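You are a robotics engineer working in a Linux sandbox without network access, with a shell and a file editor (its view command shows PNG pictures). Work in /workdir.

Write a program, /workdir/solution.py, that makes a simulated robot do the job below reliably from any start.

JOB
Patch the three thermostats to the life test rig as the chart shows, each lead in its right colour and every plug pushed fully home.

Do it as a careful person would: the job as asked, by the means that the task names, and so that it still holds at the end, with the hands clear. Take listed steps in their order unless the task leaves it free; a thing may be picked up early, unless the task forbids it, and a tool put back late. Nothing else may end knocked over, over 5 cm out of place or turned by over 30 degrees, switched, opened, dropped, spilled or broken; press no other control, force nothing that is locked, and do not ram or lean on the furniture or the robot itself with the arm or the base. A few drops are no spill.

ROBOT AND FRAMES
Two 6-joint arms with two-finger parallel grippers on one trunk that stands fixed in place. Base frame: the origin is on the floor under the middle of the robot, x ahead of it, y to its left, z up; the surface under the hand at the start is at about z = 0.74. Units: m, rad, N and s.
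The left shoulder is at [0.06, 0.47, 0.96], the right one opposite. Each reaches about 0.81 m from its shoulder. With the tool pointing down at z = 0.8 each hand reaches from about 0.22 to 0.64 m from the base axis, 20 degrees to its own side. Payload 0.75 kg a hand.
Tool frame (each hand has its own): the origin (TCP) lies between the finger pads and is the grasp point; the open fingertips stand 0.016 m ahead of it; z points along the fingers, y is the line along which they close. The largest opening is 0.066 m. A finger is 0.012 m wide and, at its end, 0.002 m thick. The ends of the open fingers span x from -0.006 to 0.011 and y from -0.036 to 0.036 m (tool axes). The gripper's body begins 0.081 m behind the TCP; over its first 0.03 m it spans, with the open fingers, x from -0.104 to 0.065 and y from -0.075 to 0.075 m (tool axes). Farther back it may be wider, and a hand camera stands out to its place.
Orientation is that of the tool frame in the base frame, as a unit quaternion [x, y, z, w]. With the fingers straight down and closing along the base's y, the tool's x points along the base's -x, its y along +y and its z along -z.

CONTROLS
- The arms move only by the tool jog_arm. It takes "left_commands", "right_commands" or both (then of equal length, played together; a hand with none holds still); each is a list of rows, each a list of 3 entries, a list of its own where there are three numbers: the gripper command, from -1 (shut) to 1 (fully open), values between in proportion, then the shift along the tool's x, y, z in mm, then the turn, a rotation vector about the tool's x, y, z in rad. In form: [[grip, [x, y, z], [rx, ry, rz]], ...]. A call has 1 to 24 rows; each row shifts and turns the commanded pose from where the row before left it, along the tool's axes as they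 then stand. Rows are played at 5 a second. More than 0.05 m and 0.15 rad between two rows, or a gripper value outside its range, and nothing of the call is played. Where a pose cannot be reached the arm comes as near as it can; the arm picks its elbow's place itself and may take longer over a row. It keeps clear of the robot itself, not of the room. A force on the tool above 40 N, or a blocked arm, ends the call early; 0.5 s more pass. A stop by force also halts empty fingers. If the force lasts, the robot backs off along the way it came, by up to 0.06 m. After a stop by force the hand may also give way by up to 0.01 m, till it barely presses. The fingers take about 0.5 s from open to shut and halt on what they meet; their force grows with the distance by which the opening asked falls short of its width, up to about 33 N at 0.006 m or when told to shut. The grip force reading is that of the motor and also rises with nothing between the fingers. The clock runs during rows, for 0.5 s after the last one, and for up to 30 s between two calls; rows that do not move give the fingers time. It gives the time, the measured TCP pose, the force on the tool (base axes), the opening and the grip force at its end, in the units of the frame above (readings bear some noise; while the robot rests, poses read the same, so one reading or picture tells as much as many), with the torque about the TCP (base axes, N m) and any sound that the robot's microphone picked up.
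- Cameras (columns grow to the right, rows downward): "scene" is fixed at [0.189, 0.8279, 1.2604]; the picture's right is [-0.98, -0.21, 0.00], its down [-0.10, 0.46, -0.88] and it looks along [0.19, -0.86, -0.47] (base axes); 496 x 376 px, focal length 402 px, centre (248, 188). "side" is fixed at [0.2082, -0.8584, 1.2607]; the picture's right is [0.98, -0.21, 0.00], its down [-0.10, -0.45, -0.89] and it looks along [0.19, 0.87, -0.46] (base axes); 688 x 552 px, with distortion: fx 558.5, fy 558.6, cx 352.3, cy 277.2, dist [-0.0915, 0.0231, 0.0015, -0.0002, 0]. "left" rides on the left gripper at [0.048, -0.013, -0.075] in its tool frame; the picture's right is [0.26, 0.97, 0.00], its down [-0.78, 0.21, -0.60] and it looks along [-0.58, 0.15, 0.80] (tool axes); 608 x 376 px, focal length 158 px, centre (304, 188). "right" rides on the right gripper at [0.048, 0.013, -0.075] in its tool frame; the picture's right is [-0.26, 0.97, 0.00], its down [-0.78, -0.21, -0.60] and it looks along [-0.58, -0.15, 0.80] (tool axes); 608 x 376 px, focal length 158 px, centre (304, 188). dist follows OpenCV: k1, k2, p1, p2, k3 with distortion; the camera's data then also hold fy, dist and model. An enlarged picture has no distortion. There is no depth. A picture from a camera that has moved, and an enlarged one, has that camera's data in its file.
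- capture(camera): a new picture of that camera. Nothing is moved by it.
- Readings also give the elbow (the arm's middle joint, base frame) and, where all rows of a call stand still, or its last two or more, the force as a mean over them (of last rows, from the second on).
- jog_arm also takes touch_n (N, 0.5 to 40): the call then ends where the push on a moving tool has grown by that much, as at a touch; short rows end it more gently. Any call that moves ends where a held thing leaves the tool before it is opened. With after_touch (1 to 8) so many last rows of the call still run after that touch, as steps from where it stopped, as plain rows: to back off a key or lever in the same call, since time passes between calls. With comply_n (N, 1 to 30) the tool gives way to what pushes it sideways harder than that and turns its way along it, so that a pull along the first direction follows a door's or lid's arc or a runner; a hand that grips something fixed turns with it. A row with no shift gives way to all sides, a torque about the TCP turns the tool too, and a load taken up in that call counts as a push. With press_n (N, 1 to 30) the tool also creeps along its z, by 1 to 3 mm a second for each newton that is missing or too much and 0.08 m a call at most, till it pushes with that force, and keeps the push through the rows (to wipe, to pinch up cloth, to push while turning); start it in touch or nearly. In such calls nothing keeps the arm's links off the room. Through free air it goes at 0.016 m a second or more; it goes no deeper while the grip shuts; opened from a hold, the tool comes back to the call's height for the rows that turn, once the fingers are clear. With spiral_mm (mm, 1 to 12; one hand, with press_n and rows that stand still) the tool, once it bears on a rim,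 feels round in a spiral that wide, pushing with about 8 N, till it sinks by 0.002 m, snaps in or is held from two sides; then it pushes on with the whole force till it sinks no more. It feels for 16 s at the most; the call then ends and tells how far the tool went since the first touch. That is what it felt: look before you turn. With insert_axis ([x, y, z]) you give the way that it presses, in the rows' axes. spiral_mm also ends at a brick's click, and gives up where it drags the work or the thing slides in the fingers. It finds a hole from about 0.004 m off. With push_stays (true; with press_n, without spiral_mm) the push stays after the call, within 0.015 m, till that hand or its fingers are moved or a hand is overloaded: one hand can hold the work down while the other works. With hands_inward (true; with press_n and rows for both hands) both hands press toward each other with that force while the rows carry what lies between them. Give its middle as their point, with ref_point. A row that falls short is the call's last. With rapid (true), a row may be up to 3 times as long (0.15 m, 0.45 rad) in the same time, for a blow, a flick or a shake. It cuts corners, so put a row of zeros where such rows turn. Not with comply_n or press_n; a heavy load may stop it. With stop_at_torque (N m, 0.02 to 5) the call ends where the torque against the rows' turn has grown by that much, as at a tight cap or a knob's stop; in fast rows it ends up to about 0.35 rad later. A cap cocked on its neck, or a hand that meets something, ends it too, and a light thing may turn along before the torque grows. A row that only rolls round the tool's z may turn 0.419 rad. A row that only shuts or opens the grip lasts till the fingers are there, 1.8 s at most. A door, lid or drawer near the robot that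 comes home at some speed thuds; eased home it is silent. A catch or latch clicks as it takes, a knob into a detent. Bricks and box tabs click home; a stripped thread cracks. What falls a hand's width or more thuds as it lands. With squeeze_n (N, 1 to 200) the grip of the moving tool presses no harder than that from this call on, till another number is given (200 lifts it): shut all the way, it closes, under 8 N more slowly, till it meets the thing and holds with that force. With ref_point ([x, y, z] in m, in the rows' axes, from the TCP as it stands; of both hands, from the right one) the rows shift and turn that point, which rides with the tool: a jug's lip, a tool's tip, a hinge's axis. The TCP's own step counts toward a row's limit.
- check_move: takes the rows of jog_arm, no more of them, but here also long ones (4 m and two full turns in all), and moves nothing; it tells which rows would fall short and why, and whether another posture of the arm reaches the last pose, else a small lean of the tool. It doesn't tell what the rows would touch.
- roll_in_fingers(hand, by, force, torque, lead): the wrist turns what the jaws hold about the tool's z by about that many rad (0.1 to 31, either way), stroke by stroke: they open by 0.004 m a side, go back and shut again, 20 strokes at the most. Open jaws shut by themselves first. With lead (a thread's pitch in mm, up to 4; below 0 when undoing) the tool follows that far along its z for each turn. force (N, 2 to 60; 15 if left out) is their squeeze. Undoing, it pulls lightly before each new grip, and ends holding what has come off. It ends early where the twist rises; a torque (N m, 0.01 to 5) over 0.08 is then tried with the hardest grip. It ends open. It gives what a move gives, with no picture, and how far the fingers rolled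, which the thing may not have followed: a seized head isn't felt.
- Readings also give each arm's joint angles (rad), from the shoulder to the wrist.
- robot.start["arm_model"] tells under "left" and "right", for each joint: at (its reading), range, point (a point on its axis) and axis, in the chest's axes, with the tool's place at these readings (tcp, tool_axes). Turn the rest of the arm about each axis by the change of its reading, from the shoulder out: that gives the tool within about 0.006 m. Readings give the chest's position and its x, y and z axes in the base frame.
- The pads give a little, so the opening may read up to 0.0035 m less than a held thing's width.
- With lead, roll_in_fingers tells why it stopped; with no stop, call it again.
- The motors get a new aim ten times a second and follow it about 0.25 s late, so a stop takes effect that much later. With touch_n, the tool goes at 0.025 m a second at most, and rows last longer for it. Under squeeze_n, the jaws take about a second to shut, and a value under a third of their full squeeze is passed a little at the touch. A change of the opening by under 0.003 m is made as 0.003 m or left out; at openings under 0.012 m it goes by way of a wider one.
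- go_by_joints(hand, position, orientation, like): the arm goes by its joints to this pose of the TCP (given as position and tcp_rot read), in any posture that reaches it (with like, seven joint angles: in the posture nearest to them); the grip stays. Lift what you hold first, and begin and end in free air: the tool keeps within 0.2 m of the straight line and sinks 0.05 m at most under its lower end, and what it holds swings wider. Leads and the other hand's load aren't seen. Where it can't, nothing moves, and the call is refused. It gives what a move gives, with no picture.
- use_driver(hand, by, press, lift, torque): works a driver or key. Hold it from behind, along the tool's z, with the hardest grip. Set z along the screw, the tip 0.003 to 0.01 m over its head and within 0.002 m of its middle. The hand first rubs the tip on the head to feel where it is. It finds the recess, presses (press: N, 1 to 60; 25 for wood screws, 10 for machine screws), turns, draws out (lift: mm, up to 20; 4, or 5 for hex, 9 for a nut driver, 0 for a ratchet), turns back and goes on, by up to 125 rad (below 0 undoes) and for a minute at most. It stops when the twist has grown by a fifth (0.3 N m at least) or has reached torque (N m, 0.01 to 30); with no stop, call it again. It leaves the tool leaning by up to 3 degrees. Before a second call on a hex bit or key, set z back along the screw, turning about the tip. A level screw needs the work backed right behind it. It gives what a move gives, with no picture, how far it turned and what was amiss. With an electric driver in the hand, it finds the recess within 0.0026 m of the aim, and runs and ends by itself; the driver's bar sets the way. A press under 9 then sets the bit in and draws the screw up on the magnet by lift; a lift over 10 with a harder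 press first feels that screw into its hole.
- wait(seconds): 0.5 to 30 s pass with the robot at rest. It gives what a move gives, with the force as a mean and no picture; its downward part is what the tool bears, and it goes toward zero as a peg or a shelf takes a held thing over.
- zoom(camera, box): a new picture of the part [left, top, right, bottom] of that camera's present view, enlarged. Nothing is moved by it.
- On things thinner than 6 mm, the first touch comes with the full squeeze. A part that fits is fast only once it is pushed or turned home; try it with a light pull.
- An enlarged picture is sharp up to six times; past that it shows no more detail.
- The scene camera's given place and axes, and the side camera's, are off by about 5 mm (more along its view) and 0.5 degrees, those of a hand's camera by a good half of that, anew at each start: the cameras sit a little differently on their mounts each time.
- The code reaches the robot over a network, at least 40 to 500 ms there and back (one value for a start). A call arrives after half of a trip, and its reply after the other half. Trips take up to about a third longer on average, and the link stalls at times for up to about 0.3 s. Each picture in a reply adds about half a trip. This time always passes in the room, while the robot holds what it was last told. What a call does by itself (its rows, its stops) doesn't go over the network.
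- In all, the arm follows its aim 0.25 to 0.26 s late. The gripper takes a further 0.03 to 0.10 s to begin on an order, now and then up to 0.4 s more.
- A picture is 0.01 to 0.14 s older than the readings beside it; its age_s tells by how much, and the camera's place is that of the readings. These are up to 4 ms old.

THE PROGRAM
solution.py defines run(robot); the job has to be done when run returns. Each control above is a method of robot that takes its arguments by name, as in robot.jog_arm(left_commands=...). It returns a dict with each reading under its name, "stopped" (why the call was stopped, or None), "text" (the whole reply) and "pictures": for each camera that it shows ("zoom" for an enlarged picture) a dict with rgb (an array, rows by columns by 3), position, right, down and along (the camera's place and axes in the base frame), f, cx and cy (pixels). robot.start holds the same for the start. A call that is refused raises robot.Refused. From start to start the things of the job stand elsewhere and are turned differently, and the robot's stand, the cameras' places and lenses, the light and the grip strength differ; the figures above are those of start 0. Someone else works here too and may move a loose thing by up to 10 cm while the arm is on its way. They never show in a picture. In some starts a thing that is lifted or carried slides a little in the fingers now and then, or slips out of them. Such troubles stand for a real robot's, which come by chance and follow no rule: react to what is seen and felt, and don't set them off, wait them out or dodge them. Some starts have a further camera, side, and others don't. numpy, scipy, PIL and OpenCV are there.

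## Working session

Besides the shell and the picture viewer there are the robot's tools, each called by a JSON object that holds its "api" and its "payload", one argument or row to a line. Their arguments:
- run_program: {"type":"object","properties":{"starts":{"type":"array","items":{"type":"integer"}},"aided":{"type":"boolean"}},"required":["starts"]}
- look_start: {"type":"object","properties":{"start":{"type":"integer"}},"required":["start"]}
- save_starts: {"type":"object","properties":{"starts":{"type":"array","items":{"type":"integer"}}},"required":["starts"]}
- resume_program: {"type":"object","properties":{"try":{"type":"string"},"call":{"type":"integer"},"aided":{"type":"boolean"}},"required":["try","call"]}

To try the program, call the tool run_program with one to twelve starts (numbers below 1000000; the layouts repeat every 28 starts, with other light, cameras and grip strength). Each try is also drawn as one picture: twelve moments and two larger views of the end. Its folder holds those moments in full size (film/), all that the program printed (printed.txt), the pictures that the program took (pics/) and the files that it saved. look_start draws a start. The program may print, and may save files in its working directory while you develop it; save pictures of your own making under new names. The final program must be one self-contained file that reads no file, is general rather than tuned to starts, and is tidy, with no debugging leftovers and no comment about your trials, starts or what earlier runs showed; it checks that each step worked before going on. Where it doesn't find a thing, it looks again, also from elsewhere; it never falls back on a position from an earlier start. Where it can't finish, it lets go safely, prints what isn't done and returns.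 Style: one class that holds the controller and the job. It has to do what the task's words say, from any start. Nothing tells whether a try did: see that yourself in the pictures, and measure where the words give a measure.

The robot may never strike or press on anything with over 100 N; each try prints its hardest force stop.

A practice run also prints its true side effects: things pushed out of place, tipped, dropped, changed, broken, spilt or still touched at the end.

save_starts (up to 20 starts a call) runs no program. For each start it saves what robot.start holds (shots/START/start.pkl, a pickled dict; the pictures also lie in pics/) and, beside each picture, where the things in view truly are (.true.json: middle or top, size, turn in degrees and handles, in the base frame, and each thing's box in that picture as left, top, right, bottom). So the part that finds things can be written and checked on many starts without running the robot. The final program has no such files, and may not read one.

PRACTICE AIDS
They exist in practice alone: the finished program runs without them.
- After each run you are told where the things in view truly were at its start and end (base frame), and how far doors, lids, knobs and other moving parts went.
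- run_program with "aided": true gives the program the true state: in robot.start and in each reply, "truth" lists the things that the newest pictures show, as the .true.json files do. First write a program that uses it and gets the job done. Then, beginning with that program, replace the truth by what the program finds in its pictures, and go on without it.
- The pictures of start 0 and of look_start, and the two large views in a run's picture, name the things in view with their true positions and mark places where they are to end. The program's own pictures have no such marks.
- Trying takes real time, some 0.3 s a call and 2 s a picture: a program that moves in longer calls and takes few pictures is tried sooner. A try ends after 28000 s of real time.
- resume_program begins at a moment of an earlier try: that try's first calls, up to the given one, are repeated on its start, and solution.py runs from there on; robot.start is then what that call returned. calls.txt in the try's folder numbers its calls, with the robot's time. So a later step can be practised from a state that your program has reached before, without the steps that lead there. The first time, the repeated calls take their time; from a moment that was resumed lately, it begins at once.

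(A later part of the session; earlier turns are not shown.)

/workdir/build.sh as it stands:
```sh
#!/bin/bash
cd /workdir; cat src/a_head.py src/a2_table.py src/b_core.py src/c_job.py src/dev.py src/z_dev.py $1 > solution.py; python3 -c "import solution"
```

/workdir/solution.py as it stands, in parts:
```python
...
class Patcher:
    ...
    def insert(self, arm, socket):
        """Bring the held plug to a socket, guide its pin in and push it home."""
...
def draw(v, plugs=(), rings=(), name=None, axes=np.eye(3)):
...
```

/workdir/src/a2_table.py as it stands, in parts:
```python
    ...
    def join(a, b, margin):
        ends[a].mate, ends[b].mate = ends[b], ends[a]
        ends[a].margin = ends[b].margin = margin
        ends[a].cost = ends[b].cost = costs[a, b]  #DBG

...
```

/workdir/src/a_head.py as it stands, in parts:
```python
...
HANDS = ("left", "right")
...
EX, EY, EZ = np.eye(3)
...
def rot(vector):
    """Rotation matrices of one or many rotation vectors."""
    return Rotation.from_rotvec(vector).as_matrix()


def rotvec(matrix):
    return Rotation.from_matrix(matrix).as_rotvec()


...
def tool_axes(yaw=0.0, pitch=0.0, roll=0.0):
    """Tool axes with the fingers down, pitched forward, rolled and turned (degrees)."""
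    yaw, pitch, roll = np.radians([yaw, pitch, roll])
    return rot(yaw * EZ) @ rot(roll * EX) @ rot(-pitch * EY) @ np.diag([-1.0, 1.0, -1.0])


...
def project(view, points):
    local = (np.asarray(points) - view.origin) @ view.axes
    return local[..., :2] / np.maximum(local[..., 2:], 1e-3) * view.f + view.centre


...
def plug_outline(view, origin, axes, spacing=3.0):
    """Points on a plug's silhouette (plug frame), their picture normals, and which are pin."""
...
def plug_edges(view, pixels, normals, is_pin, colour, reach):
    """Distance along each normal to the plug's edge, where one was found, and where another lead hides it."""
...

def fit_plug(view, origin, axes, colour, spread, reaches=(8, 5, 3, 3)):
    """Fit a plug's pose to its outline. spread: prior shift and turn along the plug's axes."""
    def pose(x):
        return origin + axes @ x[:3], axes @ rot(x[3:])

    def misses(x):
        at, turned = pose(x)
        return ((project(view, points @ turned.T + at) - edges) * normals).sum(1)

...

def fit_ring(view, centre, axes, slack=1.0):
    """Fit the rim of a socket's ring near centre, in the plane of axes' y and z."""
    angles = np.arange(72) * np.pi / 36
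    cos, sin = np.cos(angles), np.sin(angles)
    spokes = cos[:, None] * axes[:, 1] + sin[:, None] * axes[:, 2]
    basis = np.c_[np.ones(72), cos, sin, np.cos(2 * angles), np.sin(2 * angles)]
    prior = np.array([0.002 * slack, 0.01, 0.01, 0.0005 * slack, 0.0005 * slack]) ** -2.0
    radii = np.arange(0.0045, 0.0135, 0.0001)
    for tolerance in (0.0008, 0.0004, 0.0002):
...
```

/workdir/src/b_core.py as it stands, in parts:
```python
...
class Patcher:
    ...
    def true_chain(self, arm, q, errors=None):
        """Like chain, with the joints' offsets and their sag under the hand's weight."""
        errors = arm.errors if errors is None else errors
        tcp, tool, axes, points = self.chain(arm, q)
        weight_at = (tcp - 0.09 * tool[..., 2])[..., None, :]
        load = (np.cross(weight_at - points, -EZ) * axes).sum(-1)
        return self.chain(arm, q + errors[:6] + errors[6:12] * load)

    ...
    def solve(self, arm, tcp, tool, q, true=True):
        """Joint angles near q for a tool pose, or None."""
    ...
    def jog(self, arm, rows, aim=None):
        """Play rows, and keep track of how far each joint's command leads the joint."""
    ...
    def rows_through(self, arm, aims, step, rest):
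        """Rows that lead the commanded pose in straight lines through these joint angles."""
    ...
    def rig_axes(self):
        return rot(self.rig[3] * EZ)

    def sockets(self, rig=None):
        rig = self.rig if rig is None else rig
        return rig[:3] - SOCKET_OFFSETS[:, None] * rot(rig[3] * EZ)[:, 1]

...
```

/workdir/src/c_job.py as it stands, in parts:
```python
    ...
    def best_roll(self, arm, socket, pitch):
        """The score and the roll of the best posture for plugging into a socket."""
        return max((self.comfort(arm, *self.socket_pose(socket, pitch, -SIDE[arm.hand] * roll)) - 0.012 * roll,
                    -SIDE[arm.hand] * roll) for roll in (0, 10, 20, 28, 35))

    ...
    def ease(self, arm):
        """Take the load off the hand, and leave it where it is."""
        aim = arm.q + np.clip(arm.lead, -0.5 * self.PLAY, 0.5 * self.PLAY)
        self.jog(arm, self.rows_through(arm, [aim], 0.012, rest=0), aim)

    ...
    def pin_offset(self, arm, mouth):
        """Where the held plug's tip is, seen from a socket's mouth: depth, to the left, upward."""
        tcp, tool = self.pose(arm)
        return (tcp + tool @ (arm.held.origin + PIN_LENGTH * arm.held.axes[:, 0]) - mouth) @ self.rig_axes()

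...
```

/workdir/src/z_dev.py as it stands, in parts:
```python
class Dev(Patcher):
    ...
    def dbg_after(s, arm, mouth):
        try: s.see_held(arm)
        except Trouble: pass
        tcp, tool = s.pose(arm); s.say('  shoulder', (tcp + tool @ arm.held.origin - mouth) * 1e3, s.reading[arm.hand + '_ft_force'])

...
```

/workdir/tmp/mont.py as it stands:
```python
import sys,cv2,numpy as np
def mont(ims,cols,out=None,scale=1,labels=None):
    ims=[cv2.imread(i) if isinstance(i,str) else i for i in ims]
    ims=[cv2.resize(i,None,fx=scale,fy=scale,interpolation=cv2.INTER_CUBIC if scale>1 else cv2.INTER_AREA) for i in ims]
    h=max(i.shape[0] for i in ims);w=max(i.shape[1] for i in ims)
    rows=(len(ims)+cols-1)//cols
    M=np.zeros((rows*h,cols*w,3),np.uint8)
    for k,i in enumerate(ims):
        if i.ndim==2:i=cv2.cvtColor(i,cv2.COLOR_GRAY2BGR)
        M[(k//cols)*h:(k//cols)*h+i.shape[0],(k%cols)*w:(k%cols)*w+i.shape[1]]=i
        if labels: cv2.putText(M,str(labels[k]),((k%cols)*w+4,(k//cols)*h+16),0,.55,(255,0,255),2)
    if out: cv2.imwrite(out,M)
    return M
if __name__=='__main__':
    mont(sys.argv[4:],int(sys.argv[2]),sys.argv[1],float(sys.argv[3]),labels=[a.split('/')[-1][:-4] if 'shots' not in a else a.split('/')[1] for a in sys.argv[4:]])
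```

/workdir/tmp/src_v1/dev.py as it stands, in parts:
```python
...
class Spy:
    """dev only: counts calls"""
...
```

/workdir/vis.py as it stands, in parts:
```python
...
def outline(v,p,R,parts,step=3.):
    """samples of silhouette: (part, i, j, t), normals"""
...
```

```bash
cd /workdir; grep "push\|== \|shoulder" runs/012_start8/log.txt | cut -c1-130 | head -44; python3 - <<'E'
import pickle,numpy as np,glob
from types import SimpleNamespace
np.set_printoptions(precision=1,suppress=True,linewidth=200)
for s in (0,2,5,8,13,17,21,26):
    P=pickle.load(open(f'runs/013_start{s}/pushes.pkl','rb'))
    out=[]
    for a,b in zip(P,P[1:]):
        if b[7]: out.append('%s%.0f'%(b[0][0],-a[4][0]) if not a[8] else b[0][0]+'F')
    print(s,' '.join(out))
E
```

```text
 43 == socket 2 yellow [550.56 244.89 746.35] -35 left pitch=16 roll=0 back=0.018 0
 65   push 0 [10.87  0.35 -0.96] [-18.20   4.72   7.63] [0.18 0.79 0.46]  
 66   push 7 [12.21  0.21 -0.71] [-23.98   4.40   4.02] [-0.16  0.78  0.29]  
 67   push 14 [16.56  0.45 -0.57] [-31.61   3.87  -1.93] [-0.29 -0.14  0.53] SNAP 
 69   shoulder [ 0.95  0.63 -0.71] [0.3, -0.6, 0.9]
 77 == socket 5 yellow [529.82 214.85 746.18] -70 left pitch=16 roll=0 back=0.018 0
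106   push 0 [10.61 -0.41 -0.60] [-18.99  10.03   8.57] [0.29 0.93 0.29]  
107   push 7 [13.74 -0.44 -0.96] [-24.40   8.83   6.83] [-0.05  0.56  0.14]  
108   push 14 [16.26  0.24 -0.73] [-35.33  12.03  -2.18] [-0.09  0.11  0.61] SNAP stopped in row 8 (left hand): the force on the t
110   shoulder [ 0.37  0.22 -0.64] [3.0, -2.7, 1.0]
118 == socket 1 blue [464.55 312.82 745.94] 23 left pitch=16 roll=0 back=0.018 0
141   push 0 [10.86  0.16 -1.45] [-18.18   3.30   7.73] [ 0.05  0.83 -0.05]  
142   push 7 [12.64  0.54 -1.36] [-21.33   2.53   6.40] [0.00 0.50 0.42]  
143   push 14 [16.70  0.34 -1.05] [-28.03   2.62  -0.18] [ 0.17 -0.21 -0.00] SNAP 
145   shoulder [ 0.96  0.49 -0.39] [-2.5, 0.2, -1.2]
153 == socket 4 blue [493.49 263.25 745.85] -36 left pitch=10 roll=0 back=0.018 0
178   push 0 [11.52 -0.00 -0.77] [-19.14   7.79   7.13] [ 0.14  0.51 -0.04]  
179   push 7 [16.13  0.15 -0.50] [-18.94   4.94   3.77] [ 0.02  0.04 -0.16] SNAP 
181   shoulder [0.04 0.51 0.04] [-2.6, 0.0, 4.1]
189 == socket 3 red [462.15 367.01 746.04] 13 left pitch=10 roll=0 back=0.018 0
212   push 0 [10.17 -0.13 -1.24] [-19.26   6.26   7.40] [0.47 0.63 0.06]  
213   push 7 [14.60 -0.20 -1.18] [-22.96   6.15   3.51] [-0.00  0.27 -0.09] SNAP 
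215   shoulder [-1.12  0.18  0.00] [-7.7, 2.8, -0.9]
223 == socket 0 red [456.17 412.78 746.02] 60 left pitch=16 roll=0 back=0.018 0
265 == socket 0 red [459.25 411.26 746.14] 60 left pitch=16 roll=0 back=0.018 0
291   push 0 [10.95  0.32 -0.65] [-19.35   2.22   8.38] [ 0.43  1.05 -0.27]  
292   push 7 [16.32  0.45 -0.68] [-22.98   2.19   2.36] [0.16 0.47 0.04] SNAP 
294   shoulder [ 0.50  0.36 -0.01] [-5.5, -0.5, -0.6]
303 == socket 13 red [ 546.34 -299.71  745.96] -18 right pitch=16 roll=0 back=0.018 0
329   push 0 [11.24  0.11 -0.72] [-18.89 -11.80   6.89] [-0.44  0.56 -0.51]  
330   push 7 [12.62 -0.01 -0.73] [-23.92 -11.19   5.37] [-0.35  0.56 -0.26]  
331   push 14 [17.30 -0.18 -0.57] [-25.64  -7.66   0.74] [ 0.24 -0.23 -0.33] SNAP 
333   shoulder [ 0.44 -0.21 -0.19] [-1.3, -0.6, -0.4]
341 == socket 15 red [ 528.27 -334.24  745.80] -47 right pitch=16 roll=0 back=0.018 1
366 == socket 15 red [ 518.49 -319.63  746.00] -50 right pitch=16 roll=0 back=0.018 0
391   push 0 [ 2.74  0.79 -4.36] [-24.63 -10.20   8.84] [-0.69  2.16 -0.18]  
392   push 7 [12.43  0.35 -3.22] [-21.56  -6.93   1.67] [-0.35  0.90 -0.07]  
393   push 14 [13.45  0.37 -3.26] [-16.53  -0.40  -6.66] [-0.25  0.79  0.05]  
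394   push 20 [17.88 -0.15 -1.57] [-17.03   1.28  -8.24] [ 0.38 -0.24 -0.25] SNAP 
396   shoulder [-0.61 -0.13  4.04] [-5.9, -3.5, -4.3]
404 == socket 14 yellow [ 518.54 -254.39  745.90] -17 right pitch=16 roll=0 back=0.018 0
430   push 0 [ 2.73  1.18 -7.52] [-24.36 -12.04   6.84] [-0.62  2.04  0.20]  
431   push 7 [ 8.18  0.63 -6.60] [-25.38  -9.14   3.73] [-0.40  1.70  0.32]  
432   push 14 [ 8.37  0.61 -6.41] [-25.66  -5.63  -3.53] [-0.26  1.71  0.11]  
0 l26 l26 l30 lF l22 l30 rF r36 r36 r24 lF
2 l15 lF l28 l23 l18 lF rF rF
5 l28 l34 lF l28 r37 r26 r37 rF r22 rF
8 l23 l25 l28 l26 lF rF rF rF rF r31 r35 l30 l28 l31 l30
13 l27 l33 lF l29 r16 r20 r21 lF r26 r19 r25 r19 r22
17 l19 l28 l18 l29 l30 l23 rF r28 r35 lF l24 l32 lF
21 l26 l28 l22 l32 l24 lF rF r28 rF r34 r31 r30
26 l23 l25 l26 l26 rF r35 r30 r24 r33 rF r29 r24 rF rF rF
```

```bash
cd /workdir; cat > tmp/fit_f.py <<'E'
import pickle,numpy as np,glob
from types import SimpleNamespace
np.set_printoptions(precision=2,suppress=True,linewidth=200)
P=pickle.load(open(f'runs/013_start8/pushes.pkl','rb'))
for p in P[:22]:
    hand,force,q,lead,F,M,off,snap,st,(tcp,tool,ax,pts)=p
    Jv=np.cross(ax,tcp-pts)
    print(force,'%.1f'%(off[0]*1e3),'lead',lead*1e3,'F',F,'M',M,'JtW',-(Jv@F+ax@M),'S' if snap else '', 'F' if st else '')
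print(Jv,ax,tcp-pts)
E
python3 tmp/fit_f.py
```

```text
0 -0.2 lead [ -8.2   12.51 -11.08  -2.48  -1.47   4.66] F [-8.6  2.5  2.3] M [-0.05 -0.12 -0.02] JtW [ 0.17 -0.29 -2.78 -0.04 -1.49  0.01]  
3.0 1.7 lead [ -9.9   10.   -18.69  -1.47  -5.95  -0.91] F [-11.3   1.9   1.8] M [0.01 0.06 0.05] JtW [-0.33 -1.13 -4.06 -0.24 -2.15 -0.05]  
3.0 4.0 lead [ -9.19   8.69 -18.8   -3.52  -1.95  -0.81] F [-11.6   2.2   0.2] M [ 0.03 -0.07 -0.02] JtW [-0.29 -1.84 -4.51 -0.14 -2.18  0.03]  
3.0 5.3 lead [ -9.74   9.73 -19.38  -2.9   -6.79  -1.39] F [-14.9   3.3   3.1] M [-0.05 -0.15  0.04] JtW [-0.08 -0.93 -4.97 -0.2  -2.62 -0.05]  
7.0 7.9 lead [-13.98   3.73 -25.97  -7.41 -16.01  -1.99] F [-16.7   2.6   0.1] M [-0.03  0.08  0.07] JtW [-0.57 -2.87 -6.61 -0.41 -3.28 -0.08]  
7.0 10.2 lead [-14.     2.93 -24.72  -9.15 -18.21  -0.38] F [-19.6   3.3   1.2] M [-0.01 -0.11  0.07] JtW [-0.56 -2.67 -7.27 -0.38 -3.63 -0.07]  
7.0 10.3 lead [-14.92   7.01 -31.63 -10.84 -19.16   0.04] F [-20.9   2.7   0.7] M [ 0.01 -0.07  0.02] JtW [-1.04 -3.14 -7.88 -0.45 -3.9  -0.02]  
11.0 10.6 lead [-20.81   2.52 -39.38  -9.81 -31.93  -2.27] F [-21.5   2.5   0.1] M [0.21 0.44 0.05] JtW [-1.17 -4.06 -8.79 -0.48 -4.57  0.  ]  
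15.0 11.4 lead [-26.04  -2.04 -49.58 -14.15 -38.91  -0.23] F [-30.6   4.5  -2. ] M [0.11 0.19 0.  ] JtW [ -1.29  -6.41 -12.72  -0.59  -6.19   0.03]  
19.0 12.5 lead [-32.89  -6.91 -58.83  -7.48 -48.8   -9.94] F [-34.8   3.5  -0.2] M [ 0.02  0.43 -0.09] JtW [ -2.31  -6.38 -13.89  -0.92  -6.98   0.09]  
23.0 12.3 lead [0. 0. 0. 0. 0. 0.] F [-1.3  0.1  0.5] M [ 0.02 -0.21  0.05] JtW [-0.05  0.23 -0.16 -0.01 -0.03 -0.04]  F
27.0 12.5 lead [0. 0. 0. 0. 0. 0.] F [-1.  -0.5  2.2] M [ 0.05 -0.16  0.06] JtW [-0.29  1.08  0.43 -0.04  0.09 -0.04]  F
31.0 12.6 lead [0. 0. 0. 0. 0. 0.] F [-1.   0.4  1.8] M [ 0.03 -0.1   0.07] JtW [ 0.15  0.79  0.17  0.02 -0.04 -0.06]  F
0 -0.3 lead [-11.4    8.69  -6.23  -0.05  -3.48  -8.83] F [-11.5   4.8   2.9] M [-0.02 -0.14  0.02] JtW [-0.38 -0.48 -3.51 -0.21 -2.22 -0.02]  
3.0 -0.1 lead [-19.36   5.26 -11.73  -7.26 -13.56   2.65] F [-12.4   4.2   5.2] M [ 0.24  0.21 -0.06] JtW [-0.95  0.2  -3.48 -0.22 -2.67  0.1 ]  
0 0.1 lead [ -8.64  14.41 -10.53  -1.33  -1.39  -3.34] F [-11.1   6.1   2.3] M [ 0.01 -0.11  0.07] JtW [ 0.39 -0.86 -3.81 -0.03 -2.35 -0.07]  
3.0 3.9 lead [-13.35   6.13  -8.65  -3.83  -9.3   -5.53] F [-8.2  3.5  1.7] M [0.1  0.25 0.06] JtW [-0.16 -0.89 -2.97 -0.21 -1.96 -0.04]  
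3.0 6.1 lead [-14.01  10.15 -16.88  -3.81  -4.92  -4.39] F [-15.2   6.    0.7] M [ 0.   -0.1   0.03] JtW [-0.58 -2.32 -5.52 -0.35 -3.08 -0.03]  
3.0 8.0 lead [-14.31  11.43 -18.98  -3.92  -4.05  -4.54] F [-14.9   5.9   1.1] M [ 0.01 -0.05  0.06] JtW [-0.52 -2.1  -5.32 -0.36 -3.05 -0.06]  
3.0 9.5 lead [-15.07  10.67 -17.98  -2.89  -7.15  -7.56] F [-16.7   7.    2.7] M [-0.01 -0.13  0.04] JtW [-0.42 -1.54 -5.51 -0.3  -3.35 -0.04]  
7.0 11.2 lead [-26.06   5.63 -22.61  -9.34 -20.53  -3.16] F [-20.3   6.7   1.8] M [0.2  0.35 0.01] JtW [-1.4  -3.05 -7.34 -0.63 -4.47  0.02]  
7.0 13.0 lead [-26.45   6.85 -26.39  -6.19 -14.66  -7.81] F [-23.    7.8   2.6] M [0.03 0.05 0.01] JtW [-1.48 -2.78 -7.78 -0.69 -4.67 -0.01]  
[[-0.23 -0.48 -0.  ]
 [-0.15  0.08 -0.53]
 [-0.31  0.16 -0.29]
 [-0.08 -0.13 -0.01]
 [-0.17  0.1  -0.03]
 [-0.    0.   -0.  ]] [[ 0.    0.   -1.  ]
 [ 0.45  0.89  0.  ]
 [ 0.45  0.89  0.  ]
 [-0.76  0.39  0.52]
 [ 0.5   0.86  0.09]
 [-0.17  0.    0.98]] [[ 0.48 -0.23 -0.12]
 [ 0.48 -0.23 -0.17]
 [ 0.26 -0.12 -0.35]
 [ 0.11 -0.04 -0.25]
 [ 0.03 -0.   -0.2 ]
 [ 0.02 -0.   -0.09]]
```

```bash
cd /workdir; cat > tmp/fit_f.py <<'E'
import pickle,numpy as np,glob
from types import SimpleNamespace
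from scipy.optimize import least_squares
np.set_printoptions(precision=2,suppress=True,linewidth=200)
D=[]
for s in (0,2,5,8,13,17,21,26):
    P=pickle.load(open(f'runs/013_start{s}/pushes.pkl','rb'))
    first=None
    for p in P:
        if p[1]==0: first=p
        elif not p[8] and first is not None and p[1]>8 and not p[7]: D.append((s,first,p))
        if p[8]: first=None
print(len(D))
def JJ(p):
    tcp,tool,ax,pts=p[9]; return np.cross(ax,tcp-pts),ax
def maps(kind,Jv,ax):
    if kind=='full': return np.linalg.inv(np.hstack([Jv,ax]))[:3]
    if kind=='lsv': return np.linalg.pinv(Jv)
    if kind=='first3': return np.hstack([np.linalg.inv(Jv[:3]),np.zeros((3,3))])
for kind in('full','lsv','first3'):
    A=[];b=[]
    for s,a,p in D:
        Jv,ax=JJ(p); A.append(-maps(kind,Jv,ax)*(p[3]-a[3])); b.append(p[4]-a[4])
    A=np.vstack(A);b=np.hstack(b); K=np.linalg.lstsq(A,b,rcond=None)[0]; print(kind,K,(A@K-b).reshape(-1,3).std(0))
# per joint slopes
for j in range(6):
    x=np.array([(p[3]-a[3])[j] for s,a,p in D]); y=np.array([-(JJ(p)[0]@(p[4]-a[4])+JJ(p)[1]@(p[5]-a[5]))[j] for s,a,p in D])
    print(j,(x@y)/(x@x),np.std(y-x*(x@y)/(x@x)),np.std(y),[round((x[m]@y[m])/(x[m]@x[m])) for m in [np.array([d[0]==s for d in D]) for s in (0,2,5,8,13,17,21,26)]])
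E
python3 tmp/fit_f.py
```

```text
540
full [ 74.35 -62.23  78.27 -19.34  -6.45 -24.07] [5.86 5.12 1.78]
lsv [     76.12     174.62     184.24     105.01      93.77 -141316.31] [4.98 4.59 1.91]
first3 [ 82.93  11.91 141.84   0.     0.     0.  ] [5.61 5.11 2.75]
0 81.90642889176269 0.5286079729539653 1.6157361665174519 [80, 86, 80, 84, 80, 78, 78, 79]
1 185.56659419409047 1.561930164646445 1.6837110258434047 [147, 160, 279, 216, 191, 201, 252, 158]
2 224.2229456676151 2.141595155201641 3.1366814100323213 [231, 209, 229, 233, 224, 249, 255, 192]
3 47.78492779799587 0.2925947365217834 0.4324229338432223 [49, 46, 52, 47, 50, 45, 47, 53]
4 80.56456293582944 1.3105469540937986 1.5586832141544333 [69, 74, 101, 89, 84, 89, 103, 64]
5 2.5008547123510727 0.08444773714559743 0.08433102882773193 [3, 4, 2, 0, 2, 1, 2, 1]
```

```bash
cd /workdir; cat > src/x6h.py <<'E'

import re, glob
def state_at(robot, run_dir, call):
    d = '/workdir/runs/' + run_dir
    cps = sorted(int(f[-7:-4]) for f in glob.glob(d + '/cp_[0-9]*.pkl'))
    n, st = pickle.load(open(d + '/cp_%03d.pkl' % max(c for c in cps if c <= call), 'rb'))
    P = Dev.__new__(Dev); P.__dict__.update(st); P.robot = Spy(robot, call); P.reading = robot.start
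    k = -1
    for l in open(d + '/log.txt'):
        if int(l.split()[0]) > call: break
        nums = [np.array(x.split(), float) for x in re.findall(r'\[([-0-9. ]+)\]', l)]
        if '== socket' in l: socket = int(l.split()[3]); colour = l.split()[4]; pitch = int(re.search(r'pitch=(\d+)', l).group(1)); mouth = P.sockets()[socket]
        if ' held ' in l: origin, rv = nums[0] / 1e3, np.radians(nums[1])
        if ' ring ' in l and nums: mouth = mouth + nums[0] / 1e3
        if ' push ' in l: k += 1
    p = pickle.load(open(d + '/pushes.pkl', 'rb'))[k]
    arm = P.arms[p[0]]; arm.q, arm.lead, arm.grip = p[2].copy(), p[3].copy(), -1.0
    arm.held = Record(colour=colour, origin=origin, axes=tool_axes(0, pitch).T @ rot(rv), grip=Record(pitch=pitch))
    pitch = np.degrees(np.arcsin(arm.held.axes[2, 0]))
    axes = P.rig_axes() @ rot(np.radians(P.best_roll(arm, socket, pitch)[1]) * EX)
    return P, arm, mouth, axes
def show(P, arm, mouth, tag):
    r = P.reading; F = np.array(r.get(arm.hand + '_mean force', r[arm.hand + '_ft_force']))
    print(tag, P.pin_offset(arm, mouth) * 1e3, F, r[arm.hand + '_moment'], 'SNAP' if 'snap' in r['text'] else '', 'STOP' if r['stopped'] else '')
    return 'snap' in r['text'] or r['stopped']
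E
cat src/x6h.py > tmp/x.py; cat >> tmp/x.py <<'E'
def run(robot):
    P, arm, mouth, axes = state_at(robot, '013_start8', 71)
    show(P, arm, mouth, 'start')
    base = arm.q + arm.lead
    for j, amp in ((5, .02), (5, .04), (3, .015), (3, .03), (1, .008), (0, .012), (4, .02)):
        for sg in (1, -1):
            aim = base + sg * amp * np.eye(6)[j]
            P.jog(arm, P.rows_through(arm, [aim], .045, rest=1), aim)
            if show(P, arm, mouth, f'j{j} {sg*amp}'): return
E
./build.sh tmp/x.py
```

```text
(no output)
```

{"api": "resume_program", "payload": {
  "try": "013_start8",
  "call": 71
}}

```text
start 8: the program ran to its end; ended at 102 s after 14 calls; force stops 0; side effects: lt blue plug0a is still touched; picture: runs/014_start8/film.png
truly, at the start (base frame, m): red test lead middle [0.351, 0.362, 0.743]; red test plug middle [0.443, 0.403, 0.746], turned -77.0 degrees; red test plug middle [0.452, 0.366, 0.746], turned -77.0 degrees; blue test lead middle [0.371, 0.253, 0.743]; blue test plug middle [0.455, 0.31, 0.746], turned -67.0 degrees; blue test plug middle [0.469, 0.275, 0.746], turned -66.0 degrees; yellow test lead middle [0.326, 0.2, 0.744]; yellow test plug middle [0.422, 0.231, 0.746], turned -81.0 degrees; yellow test plug middle [0.425, 0.193, 0.746], turned -84.0 degrees; red test lead middle [0.361, 0.029, 0.743]; red test plug middle [0.458, 0.067, 0.746], turned -73.0 degrees; red test plug middle [0.456, 0.029, 0.746], turned -74.0 degrees; blue test lead middle [0.364, -0.027, 0.743]; blue test plug middle [0.462, -0.012, 0.746], turned -91.0 degrees; blue test plug middle [0.463, -0.05, 0.746], turned -93.0 degrees; yellow test lead middle [0.469, 0.219, 0.744]
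truly, at the end (base frame, m): red test lead middle [0.351, 0.362, 0.743]; red test plug middle [0.443, 0.403, 0.746], turned -77.0 degrees; red test plug middle [0.452, 0.366, 0.746], turned -77.0 degrees; blue test lead middle [0.427, 0.342, 0.754]; blue test plug middle [0.552, 0.358, 0.777], turned -90.0 degrees; blue test plug middle [0.476, 0.276, 0.746], turned -88.0 degrees; yellow test lead middle [0.326, 0.209, 0.743]; yellow test plug middle [0.422, 0.233, 0.746], turned -92.0 degrees; yellow test plug middle [0.425, 0.193, 0.746], turned -84.0 degrees; red test lead middle [0.361, 0.029, 0.743]; red test plug middle [0.458, 0.067, 0.746], turned -73.0 degrees; red test plug middle [0.456, 0.029, 0.746], turned -74.0 degrees; blue test lead middle [0.364, -0.027, 0.743]; blue test plug middle [0.462, -0.012, 0.746], turned -91.0 degrees; blue test plug middle [0.463, -0.05, 0.746], turned -93.0 degrees; yellow test lead middle [0.469, 0.219, 0.744]
start [11.38  0.17 -0.10] [-31.10   3.90  -1.40] [0.07, 0.18, 0.01]  
j5 0.02 [11.79  0.50 -0.20] [-28.30   2.80  -1.60] [0.22, 0.42, -0.13]  
j5 -0.02 [11.98  0.18 -0.19] [-25.40   1.70  -0.50] [0.18, 0.52, 0.08]  
j5 0.04 [12.39  0.77 -0.17] [-19.30   1.60  -0.30] [0.14, 0.9, -0.1]  
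j5 -0.04 [12.88 -0.16 -0.13] [-27.70   2.80  -2.50] [0.01, -0.14, 0.17]  
j3 0.015 [13.04  0.38 -0.10] [-24.20   2.80  -0.60] [0.24, 0.34, -0.25]  
j3 -0.015 [13.09  0.42 -0.11] [-28.70   2.70  -0.50] [-0.12, -0.08, -0.02]  
j3 0.03 [13.44  0.54  0.01] [-25.50   3.90  -1.60] [0.08, 0.01, -0.05]  
j3 -0.03 [13.80  0.55  0.05] [-21.40  -0.40   0.60] [0.04, 0.62, 0.17]  
j1 0.008 [13.93  0.66  0.07] [-23.90   2.80   5.20] [0.28, 0.47, -0.06]  
j1 -0.008 [13.91  0.54 -0.03] [-21.20   2.30  -2.60] [0.04, -0.08, -0.03]  
j0 0.012 [13.91  0.25 -0.23] [-19.90   2.40   0.60] [0.21, 0.34, 0.06]  
j0 -0.012 [13.92  0.32 -0.22] [-24.10   0.10   1.50] [0.17, 0.27, 0.07]  
j4 0.02 [13.71  0.27 -0.03] [-20.90   1.30  -3.20] [-0.14, -0.08, -0.17]  
j4 -0.02 [14.47  0.54 -0.20] [-18.60   1.90  -0.20] [0.27, 0.85, 0.09]
```

```bash
cd /workdir; cat >> src/x6h.py <<'E'
K2 = np.array([80., 240., 227., 48., 80., 30.])
def wrist_push(P, arm, mouth, axes, ahead, force):
    inward = axes[:, 0]; tcp, tool, jaxes, points = P.true_chain(arm, arm.q)
    levers = np.cross(jaxes, mouth - points)
    up = P.rig_axes()[:, 2]; left = P.rig_axes()[:, 1]
    travel = np.linalg.solve(np.array([levers[3:] @ inward, levers[3:] @ left, jaxes[3:] @ up]), [ahead, 0, 0])
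    aim = arm.q + np.r_[0, 0, 0, travel] + force * levers @ inward / K2
    q0 = arm.q
    P.jog(arm, P.rows_through(arm, [aim], .045, rest=1), aim)
    print('    travel', travel * 1e3, 'moved', (arm.q - q0) * 1e3)
E
cat src/x6h.py > tmp/x.py; cat >> tmp/x.py <<'E'
def run(robot):
    P, arm, mouth, axes = state_at(robot, '013_start8', 69)
    show(P, arm, mouth, 'start')
    for force in (8, 13, 18, 23, 28):
        d = P.pin_offset(arm, mouth)[0]
        wrist_push(P, arm, mouth, axes, max(0.0175 - d, .002), force)
        if show(P, arm, mouth, f'F {force}'): break
    wrist_push(P, arm, mouth, axes, .003, force); show(P, arm, mouth, f'F {force}')
    P.ease(arm); P.dbg_after(arm, mouth); print(open('log.txt').read())
E
./build.sh tmp/x.py
```

```text
(no output)
```

{"api": "resume_program", "payload": {
  "try": "013_start8",
  "call": 69
}}

```text
start 8: the program ran to its end; ended at 91 s after 6 calls; force stops 0; side effects: lt blue plug0a is still touched; picture: runs/015_start8/film.png
truly, at the start (base frame, m): red test lead middle [0.351, 0.362, 0.743]; red test plug middle [0.443, 0.403, 0.746], turned -77.0 degrees; red test plug middle [0.452, 0.366, 0.746], turned -77.0 degrees; blue test lead middle [0.371, 0.253, 0.743]; blue test plug middle [0.455, 0.31, 0.746], turned -67.0 degrees; blue test plug middle [0.469, 0.275, 0.746], turned -66.0 degrees; yellow test lead middle [0.326, 0.2, 0.744]; yellow test plug middle [0.422, 0.231, 0.746], turned -81.0 degrees; yellow test plug middle [0.425, 0.193, 0.746], turned -84.0 degrees; red test lead middle [0.361, 0.029, 0.743]; red test plug middle [0.458, 0.067, 0.746], turned -73.0 degrees; red test plug middle [0.456, 0.029, 0.746], turned -74.0 degrees; blue test lead middle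 [0.364, -0.027, 0.743]; blue test plug middle [0.462, -0.012, 0.746], turned -91.0 degrees; blue test plug middle [0.463, -0.05, 0.746], turned -93.0 degrees; yellow test lead middle [0.469, 0.219, 0.744]
truly, at the end (base frame, m): red test lead middle [0.351, 0.362, 0.743]; red test plug middle [0.443, 0.403, 0.746], turned -77.0 degrees; red test plug middle [0.452, 0.366, 0.746], turned -77.0 degrees; blue test lead middle [0.428, 0.342, 0.754]; blue test plug middle [0.554, 0.358, 0.776], turned -90.0 degrees; blue test plug middle [0.476, 0.276, 0.746], turned -88.0 degrees; yellow test lead middle [0.326, 0.209, 0.743]; yellow test plug middle [0.422, 0.233, 0.746], turned -92.0 degrees; yellow test plug middle [0.425, 0.193, 0.746], turned -84.0 degrees; red test lead middle [0.361, 0.029, 0.743]; red test plug middle [0.458, 0.067, 0.746], turned -73.0 degrees; red test plug middle [0.456, 0.029, 0.746], turned -74.0 degrees; blue test lead middle [0.364, -0.027, 0.743]; blue test plug middle [0.462, -0.012, 0.746], turned -91.0 degrees; blue test plug middle [0.463, -0.05, 0.746], turned -93.0 degrees; yellow test lead middle [0.469, 0.219, 0.744]
start [10.26  0.15 -0.47] [-21.80   3.40   1.50] [0.0, -0.11, 0.03]  
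    travel [-20.09 -33.42  16.24] moved [  0.95  -0.91   8.54 -13.50 -24.45  12.95]
F 8 [12.23  0.35 -0.38] [-4.90 -1.40  2.80] [0.11, 0.47, 0.04]  
    travel [-15.81 -24.39  13.02] moved [  0.59   0.33   2.50  -7.77 -12.27   7.40]
F 13 [13.78  0.31 -0.14] [-8.10 -1.90 -1.10] [0.24, 0.7, 0.09]  
    travel [-11.64 -17.23   9.67] moved [  0.30   0.19   4.65 -13.53 -21.72  10.42]
F 18 [16.54  0.42  0.47] [-9.40 -1.10 -3.60] [0.2, 0.87, 0.03] SNAP 
    travel [-10.09 -13.92   8.51] moved [ 0.01  0.22  0.02 -0.10 -0.24  0.11]
F 18 [16.54  0.42  0.37] [-13.50  -1.10  -0.90] [0.17, 0.98, 0.08]  
 75 held [-16.86  -0.32  16.81] [ 1.56 -0.12  0.73] 0.68
 75   shoulder [ 0.93  0.50 -0.31] [0.5, -0.6, -4.8]
```

```bash
cd /workdir; cat > tmp/held_stats.py <<'E'
import re,sys,numpy as np
np.set_printoptions(precision=1,suppress=True,linewidth=220)
for r in sys.argv[1:]:
    rows=[];last=None
    for l in open(f'/workdir/runs/{r}/log.txt'):
        nums=[np.array(x.split(),float) for x in re.findall(r'\[([-0-9. ]+)\]',l)]
        if '== socket' in l: col=l.split()[4][0]; hand='l' if 'left' in l else 'r'; first=True
        if ' held ' in l and nums: last=(nums,float(l.split()[-1]))
        if ' ring ' in l and first: first=False; rows.append((hand,col,last[0][0][1],last[0][1][2],last[0][1][0],last[0][1][1],last[1]))
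    for h in 'lr':
        print(r,h,' '.join('%s%.1f/%.1f'%(c,y,yaw) for hh,c,y,yaw,ro,pi,sh in rows if hh==h))
E
python3 tmp/held_stats.py 013_start{0,2,5,8,13,17,21,26}; python3 tmp/mont.py tmp/m.png 3 1 $(ls runs/013_start17/d*_held.jpg | sed -n '2p;5p;8p;21p;22p;40p')
```

```text
013_start0 l b1.5/0.3 b1.7/0.4 y1.2/-0.3 y1.6/0.3 r1.7/0.6 r1.7/0.6 r1.8/0.6 r1.6/0.0 r1.9/0.8 r1.6/0.1 r1.6/0.1
013_start0 r b0.2/0.2 b0.2/0.2 y0.2/0.1 y0.3/0.1 r0.5/0.3 r0.1/-0.4
013_start2 l b0.3/1.4 b-0.4/-0.6 y0.7/2.0 y0.5/1.3 r-0.3/0.5 r0.7/1.7
013_start2 r b-1.8/-2.5 b-1.7/-2.2 b-1.5/-2.5 b-1.8/-2.8 b-1.8/-2.5 b-1.8/-2.4 b-1.7/-2.7 b-1.8/-2.6 b-1.8/-2.4 b-2.0/-2.6 b-1.8/-2.0 b-1.9/-2.3 b-1.8/-2.1 b-1.8/-2.9 b-1.9/-2.7 b-2.1/-3.0 b-1.8/-2.6
013_start5 l b1.6/0.0 b1.6/0.1 y1.7/0.5 y1.4/-0.2 r1.1/-0.0 r1.8/0.6
013_start5 r y-1.0/-0.7 y-0.9/-0.6 b-1.2/-0.8 b-1.1/-0.3 r-0.9/-0.5 r-1.1/-0.5
013_start8 l b-0.4/0.6 b-0.6/0.2 r-0.6/0.4 r-0.4/0.6 y-0.4/0.9 y-0.7/-0.1 b-0.5/-0.1 b-0.8/-0.4 b-0.5/-0.1 r-0.5/0.4 r-0.6/0.1
013_start8 r y-1.5/-0.7 y-1.5/-0.7 b-1.4/-0.9 b-1.0/0.2 r-1.2/-0.9 r-1.5/-1.3
013_start13 l r0.4/0.4 r1.2/1.4 b0.9/0.6 b0.9/0.8 y1.0/0.8 y0.9/1.0 r1.1/1.0
013_start13 r b0.6/-0.4 b0.7/0.3 y0.7/0.1 r0.3/-0.2 b0.1/-0.8 b0.3/-0.6 y0.5/0.1 y0.3/-0.1
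013_start17 l b-0.1/0.4 b0.1/0.5 r-0.1/0.5 r0.3/1.1 y0.1/0.7 y-0.1/0.5 y-0.2/-0.5 y0.3/1.1 r-0.1/0.6 r0.1/-0.2
013_start17 r y-3.0/-2.4 y-2.4/-1.9 y-2.2/-2.1 b-1.4/-0.3 b-1.3/-0.3 r-2.3/-2.0 r-2.0/-1.4 b-2.5/-1.8
013_start21 l r1.7/0.5 r2.1/1.2 b1.8/0.6 b1.9/0.8 y1.7/0.5 y1.9/0.2
013_start21 r r-0.1/-0.4 r-0.3/-0.3 y-0.3/-0.3 y0.1/0.1 b0.2/-0.3 b-0.3/-0.2Traceback (most recent call last):
  File "/workdir/tmp/held_stats.py", line 8, in <module>
    if ' held ' in l and nums: last=(nums,float(l.split()[-1]))
                                          ~~~~~^^^^^^^^^^^^^^^
ValueError: could not convert string to float: 'the'
```

View /workdir/tmp/m.png

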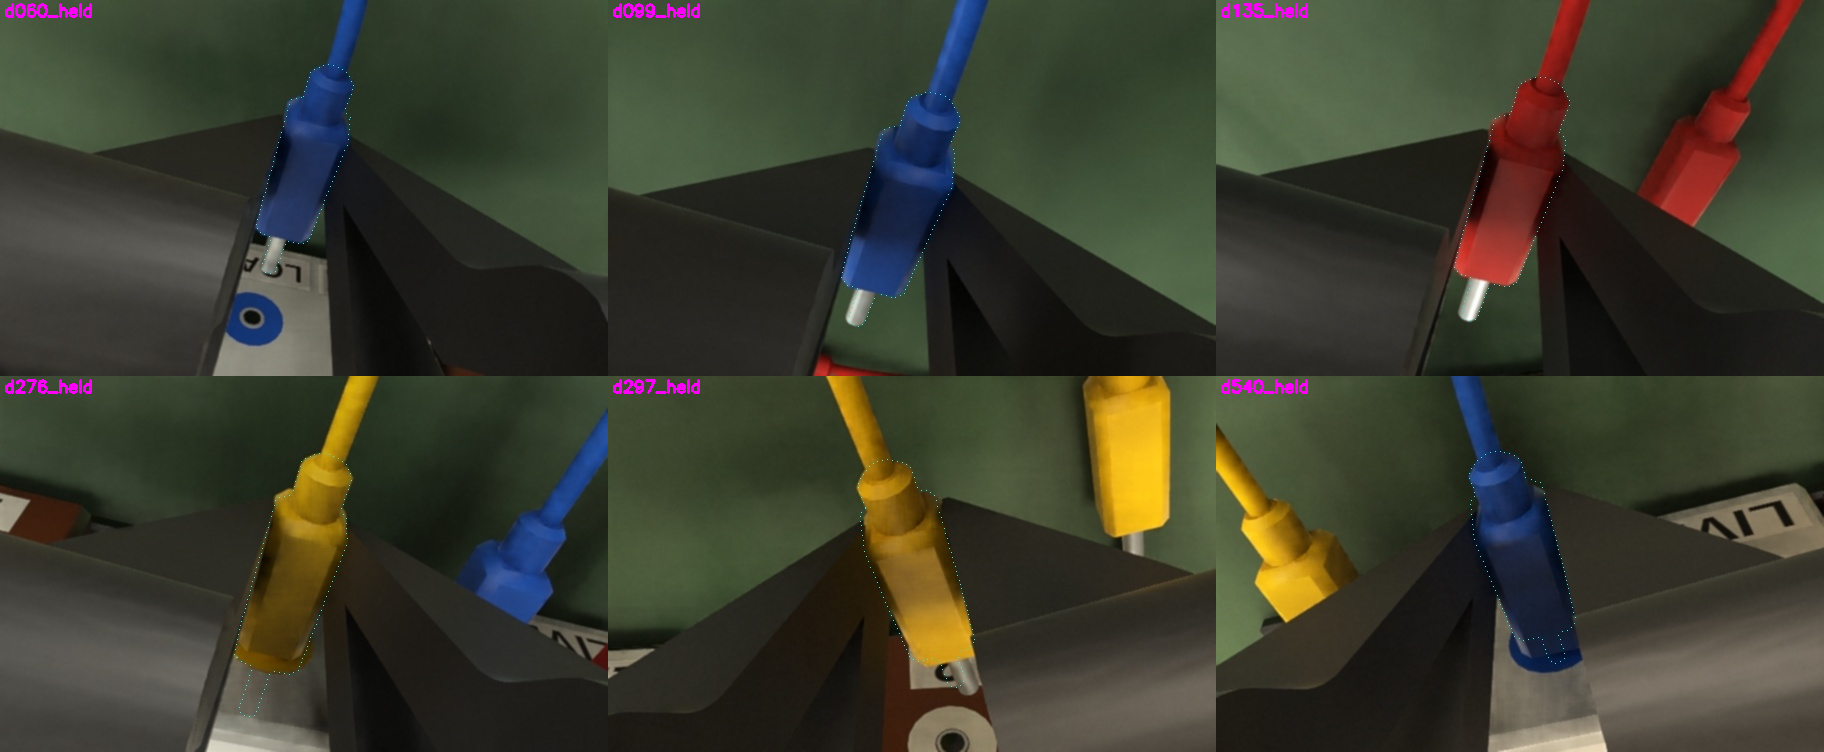

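```bash
cd /workdir; cp -r src tmp/src_v2; python3 - <<'E'
s=open('src/a_head.py').read()
a=s.index('def fit_plug'); b=s.index('def fit_ring')
new='''def fit_plug(view, origin, axes, colour, spread, reaches=(8, 5, 3, 3), jaws=None):
    """Fit a plug's pose to its outline. spread: prior shift and turn along the plug's axes.

    For a held plug, jaws is the line along which they close; the sides that they hide are left out.
    """
    frame = axes if jaws is None else np.array([axes[:, 0], jaws, np.cross(axes[:, 0], jaws)]).T

    def pose(x):
        return origin + frame @ x[:3], rot(frame @ x[3:]) @ axes

    def misses(x):
        at, turned = pose(x)
        return ((project(view, points @ turned.T + at) - edges) * normals).sum(1)

    x, prior = np.zeros(6), np.asarray(spread, float) ** -2
    for reach in reaches:
        at, turned = pose(x)
        points, normals, is_pin = plug_outline(view, at, turned)
        if len(points) < 15:
            return None
        if jaws is not None:
            shown = (points[:, 0] < -0.027) | (points[:, 0] > -0.001)
            points, normals, is_pin = points[shown], normals[shown], is_pin[shown]
        pixels = project(view, points @ turned.T + at)
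        shift, found, hidden = plug_edges(view, pixels, normals, is_pin, colour, reach)
        edges = pixels + normals * shift[:, None]
        if found.sum() < 12:
            return None
        for _ in range(3):
            miss = misses(x)
            slope = np.array([misses(x + step) - miss for step in np.eye(6) * 1e-5]).T / 1e-5
            weight = found * np.where(is_pin, 0.4, 1) / (1 + (4 * miss / reach) ** 2) * (3 / reach) ** 2
            x -= np.linalg.solve(slope.T @ (slope * weight[:, None]) + np.diag(prior),
                                 slope.T @ (weight * miss) + prior * x)
    close = found & (np.abs(misses(x)) < 1.3)
    at, turned = pose(x)
    return Record(colour=colour, origin=at, axes=turned, pin_share=close[is_pin].sum() / max(is_pin.sum(), 1),
                  share=close[~is_pin].sum() / max((~is_pin).sum() - 0.6 * hidden[~is_pin].sum(), 1))


'''
open('src/a_head.py','w').write(s[:a]+new+s[b:])
E
./build.sh; cat > tmp/heldlib.py <<'E'
import sys,re,json,pickle; sys.path.insert(0,'/workdir')
from solution import *
def cases(r):
    d=f'/workdir/runs/{r}'; st=pickle.load(open(d+'/cp_survey.pkl','rb'))[1]; out=[]; prev=''
    for l in open(d+'/log.txt'):
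        nums=[np.array(x.split(),float) for x in re.findall(r'\[([-0-9. ]+)\]',l)]
        if '== socket' in l: col=l.split()[4]; hand='left' if 'left' in l else 'right'; k=0; m=re.search(r'pitch=(\d+)',l); pitch=int(m.group(1)) if m else None; skip=False
        if 'shift to' in l: skip=True
        if ' opening ' in l: op=float(l.split()[2])
        if ' push ' in l: skip=True
        if re.match(r' *\d+ held \[',l) and not skip and pitch and op<.0122:
            n=int(l.split()[0]); j=json.load(open(f'{d}/pics/{n:03d}_zoom.json')); arm=st['arms'][hand]
            im=cv2.GaussianBlur(cv2.imread(f'{d}/pics/{n:03d}_zoom.png')[...,::-1].astype(np.float32),(0,0),.8)
            v=Record(origin=arm.mount+arm.errors[12:15],axes=arm.mount_axes@rot(arm.errors[15:]),f=j['f'],centre=np.array([j['cx'],j['cy']])-.5,image=im)
            out.append(Record(n=n,hand=hand,colour=col,view=v,origin=nums[0]/1e3,rv=nums[1],pitch=pitch,k=k,share=float(l.split()[-1]))); k+=1
    return out
E
cat > tmp/t1.py <<'E'
from heldlib import *
for r in sys.argv[1:]:
  C=cases(r)
  for hand in HANDS:
    rows=[]
    for c in [c for c in C if c.hand==hand][:16]:
        o=c.origin.copy(); o[1]=0
        f=fit_plug(c.view,o,tool_axes(0,c.pitch).T,c.colour,(.003,.001,.002,.02,.05,.001),(14,9,6,4,3),jaws=EY)
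        rv=np.degrees(rotvec(tool_axes(0,c.pitch)@f.axes)); tip=f.origin+.016*f.axes[:,0]; tip0=c.origin+.016*(tool_axes(0,c.pitch).T@rot(np.radians(c.rv)))[:,0]
        rows.append([f.origin[1]*1e3,*rv,f.share,f.pin_share,*(tool_axes(0,c.pitch)@(tip-tip0)*1e3)])
        draw(c.view,[f],name=f'/workdir/tmp/h_{r[4:]}_{c.n}.png')
    rows=np.array(rows); print(r,hand,'mean',rows.mean(0),'\n     sd',rows.std(0))
E
cd tmp; python3 t1.py 013_start{0,2,5,8,13,17,21,26}
```

```text
Traceback (most recent call last):
  File "/workdir/tmp/t1.py", line 3, in <module>
    C=cases(r)
  File "/workdir/tmp/heldlib.py", line 12, in cases
    n=int(l.split()[0]); j=json.load(open(f'{d}/pics/{n:03d}_zoom.json')); arm=st['arms'][hand]
                                     ~~~~^^^^^^^^^^^^^^^^^^^^^^^^^^^^^^^
FileNotFoundError: [Errno 2] No such file or directory: '/workdir/runs/013_start0/pics/062_zoom.json'
```

```bash
cd /workdir; ls runs/013_start0/pics | sed -n '1,12p;55,90p' | tr '\n' ' '; ls runs/013_start0/pics | wc -l; grep " held " runs/013_start0/log.txt | head -5; grep zoom runs/013_start0/calls.txt | sed -n 18,34p | tr '\n' ';'
```

```text
000_left.json 000_left.png 000_right.json 000_right.png 000_scene.json 000_scene.png 000_side.json 000_side.png 003_zoom.json 003_zoom.png 004_zoom.json 004_zoom.png 053_zoom.json 053_zoom.png 057_zoom.json 057_zoom.png 067_zoom.json 067_zoom.png 073_zoom.json 073_zoom.png 087_zoom.json 087_zoom.png 092_zoom.json 092_zoom.png 094_zoom.json 094_zoom.png 097_zoom.json 097_zoom.png 099_zoom.json 099_zoom.png 104_zoom.json 104_zoom.png 114_zoom.json 114_zoom.png 120_zoom.json 120_zoom.png 133_zoom.json 133_zoom.png 138_zoom.json 138_zoom.png 140_zoom.json 140_zoom.png 143_zoom.json 143_zoom.png 145_zoom.json 145_zoom.png 150_zoom.json 150_zoom.png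 364
 57 held [-20.08   1.53  14.92] [ 1.59 -2.06  0.11] 0.64
 62 held [-19.46   1.47  14.52] [ 2.85 -0.65  0.26] 0.74
 74 held [-19.92   1.09  10.11] [ 3.44 -8.58 -0.03] 0.60
 96 held [-17.08   1.67  17.52] [ 1.91 -1.53  0.29] 0.69
101 held [-17.22   1.69  17.81] [ 0.61 -1.54  0.37] 0.74
32 32.4 s zoom;34 35.4 s zoom;36 37.6 s zoom;39 44.0 s zoom;41 45.8 s zoom;43 47.6 s zoom;45 51.7 s zoom;49 55.8 s zoom;57 64.1 s zoom;62 70.2 s zoom;74 82.4 s zoom;78 87.3 s zoom;80 89.1 s zoom;82 90.9 s zoom;84 95.7 s zoom;88 99.4 s zoom;96 107.8 s zoom;
```

```bash
cd /workdir; grep -c zoom runs/013_start0/calls.txt; ls runs/013_start0/pics/*zoom.png | wc -l; python3 - <<'E'
s=open('/workdir/tmp/heldlib.py').read()
s=s.replace("out=[]; prev=''","out=[]; import glob\n    files=sorted(glob.glob(d+'/pics/*zoom.png'),key=lambda f:int(f.split('/')[-1].split('_')[0])); zc=[int(l.split()[0]) for l in open(d+'/calls.txt') if 'zoom' in l]; fm=dict(zip(zc,files))")
s=s.replace("open(f'{d}/pics/{n:03d}_zoom.json')","open(fm[n][:-3]+'json')").replace("f'{d}/pics/{n:03d}_zoom.png'","fm[n]")
open('/workdir/tmp/heldlib.py','w').write(s)
E
cd tmp; python3 t1.py 013_start{0,2,5,8,13,17,21,26}
```

```text
178
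178
013_start0 left mean [ 1.35  0.09 -1.26 -0.01  0.79  0.46 -0.20 -0.23  0.27] 
     sd [0.07 0.33 0.44 0.01 0.08 0.25 0.17 0.28 0.20]
013_start0 right mean [ 0.29  0.07 -1.19  0.01  0.78  0.37 -0.21 -0.01  0.02] 
     sd [0.09 0.22 0.43 0.01 0.04 0.22 0.16 0.23 0.34]
013_start2 left mean [-0.36 -0.05 -1.34  0.00  0.77  0.46 -0.14 -0.94  0.67] 
     sd [0.09 0.42 1.06 0.01 0.07 0.21 0.30 0.61 0.62]
013_start2 right mean [ 0.06 -0.16 -1.21  0.01  0.74  0.45 -1.07  2.46  0.28] 
     sd [0.06 0.26 0.46 0.01 0.04 0.20 0.67 0.10 0.28]
013_start5 left mean [ 1.37  0.33 -1.33 -0.01  0.78  0.48 -0.33 -0.12  0.31] 
     sd [0.13 0.30 0.51 0.01 0.06 0.11 0.47 0.38 0.40]
013_start5 right mean [-0.58 -0.13 -0.95  0.01  0.76  0.34 -0.38  0.48  0.22] 
     sd [0.11 0.23 0.50 0.01 0.06 0.19 0.21 0.29 0.24]
013_start8 left mean [-0.77 -0.16 -0.84 -0.00  0.80  0.51 -0.29 -0.18  0.32] 
     sd [0.08 0.31 0.55 0.02 0.10 0.23 0.36 0.33 0.45]
013_start8 right mean [-0.77 -0.37 -0.99  0.01  0.82  0.35 -0.45  0.70  0.67] 
     sd [0.11 0.28 0.96 0.02 0.04 0.18 0.27 0.42 1.01]
013_start13 left mean [ 0.36  0.28 -1.25 -0.00  0.77  0.47 -0.23 -0.68  0.36] 
     sd [0.07 0.22 0.74 0.01 0.07 0.21 0.26 0.33 0.43]
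013_start13 right mean [ 0.67 -0.21 -1.31  0.00  0.72  0.40 -0.15  0.15 -0.05] 
     sd [0.43 0.37 1.02 0.01 0.14 0.24 0.26 0.33 0.42]
013_start17 left mean [-0.28  0.07 -1.23 -0.01  0.82  0.47 -0.17 -0.39  0.17] 
     sd [0.08 0.28 0.49 0.01 0.07 0.24 0.28 0.37 0.22]
013_start17 right mean [-1.04 -0.23 -1.60  0.01  0.74  0.49 -0.64  1.60  1.02] 
     sd [0.11 0.32 1.14 0.01 0.09 0.23 0.40 0.75 1.34]
013_start21 left mean [ 1.42 -0.11 -1.27  0.00  0.83  0.60 -0.37 -0.47  0.50] 
     sd [0.09 0.33 0.44 0.01 0.05 0.28 0.23 0.32 0.29]
013_start21 right mean [-0.01 -0.17 -1.61  0.01  0.73  0.36  0.02  0.19 -0.35] 
     sd [0.17 0.24 1.82 0.01 0.14 0.20 0.35 0.35 1.09]
013_start26 left mean [-1.01 -0.14 -1.46 -0.01  0.84  0.48 -0.19 -0.29  0.55] 
     sd [0.10 0.44 0.76 0.02 0.04 0.16 0.19 0.31 0.57]
013_start26 right mean [-0.62 -0.18 -1.15  0.00  0.77  0.51 -0.47  0.43  0.43] 
     sd [0.09 0.20 0.45 0.02 0.06 0.22 0.48 0.28 0.25]
```

```bash
cd /workdir/tmp; python3 - <<'E'
import cv2,glob,numpy as np
fs=[]
for s in (2,17,8):
    g=sorted(glob.glob(f'h_start{s}_*.png'),key=lambda f:int(f.split('_')[-1][:-4])); fs+=[g[0],g[1],g[16],g[17]] if len(g)>17 else [g[0],g[1],g[-2],g[-1]]
ims=[cv2.resize(cv2.imread(f)[30:360,190:420],None,fx=1.7,fy=1.7,interpolation=cv2.INTER_CUBIC) for f in fs[:8]]
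cv2.imwrite('m.png',np.vstack([np.hstack(ims[:4]),np.hstack(ims[4:])]))
E
```

```text
(no output)
```

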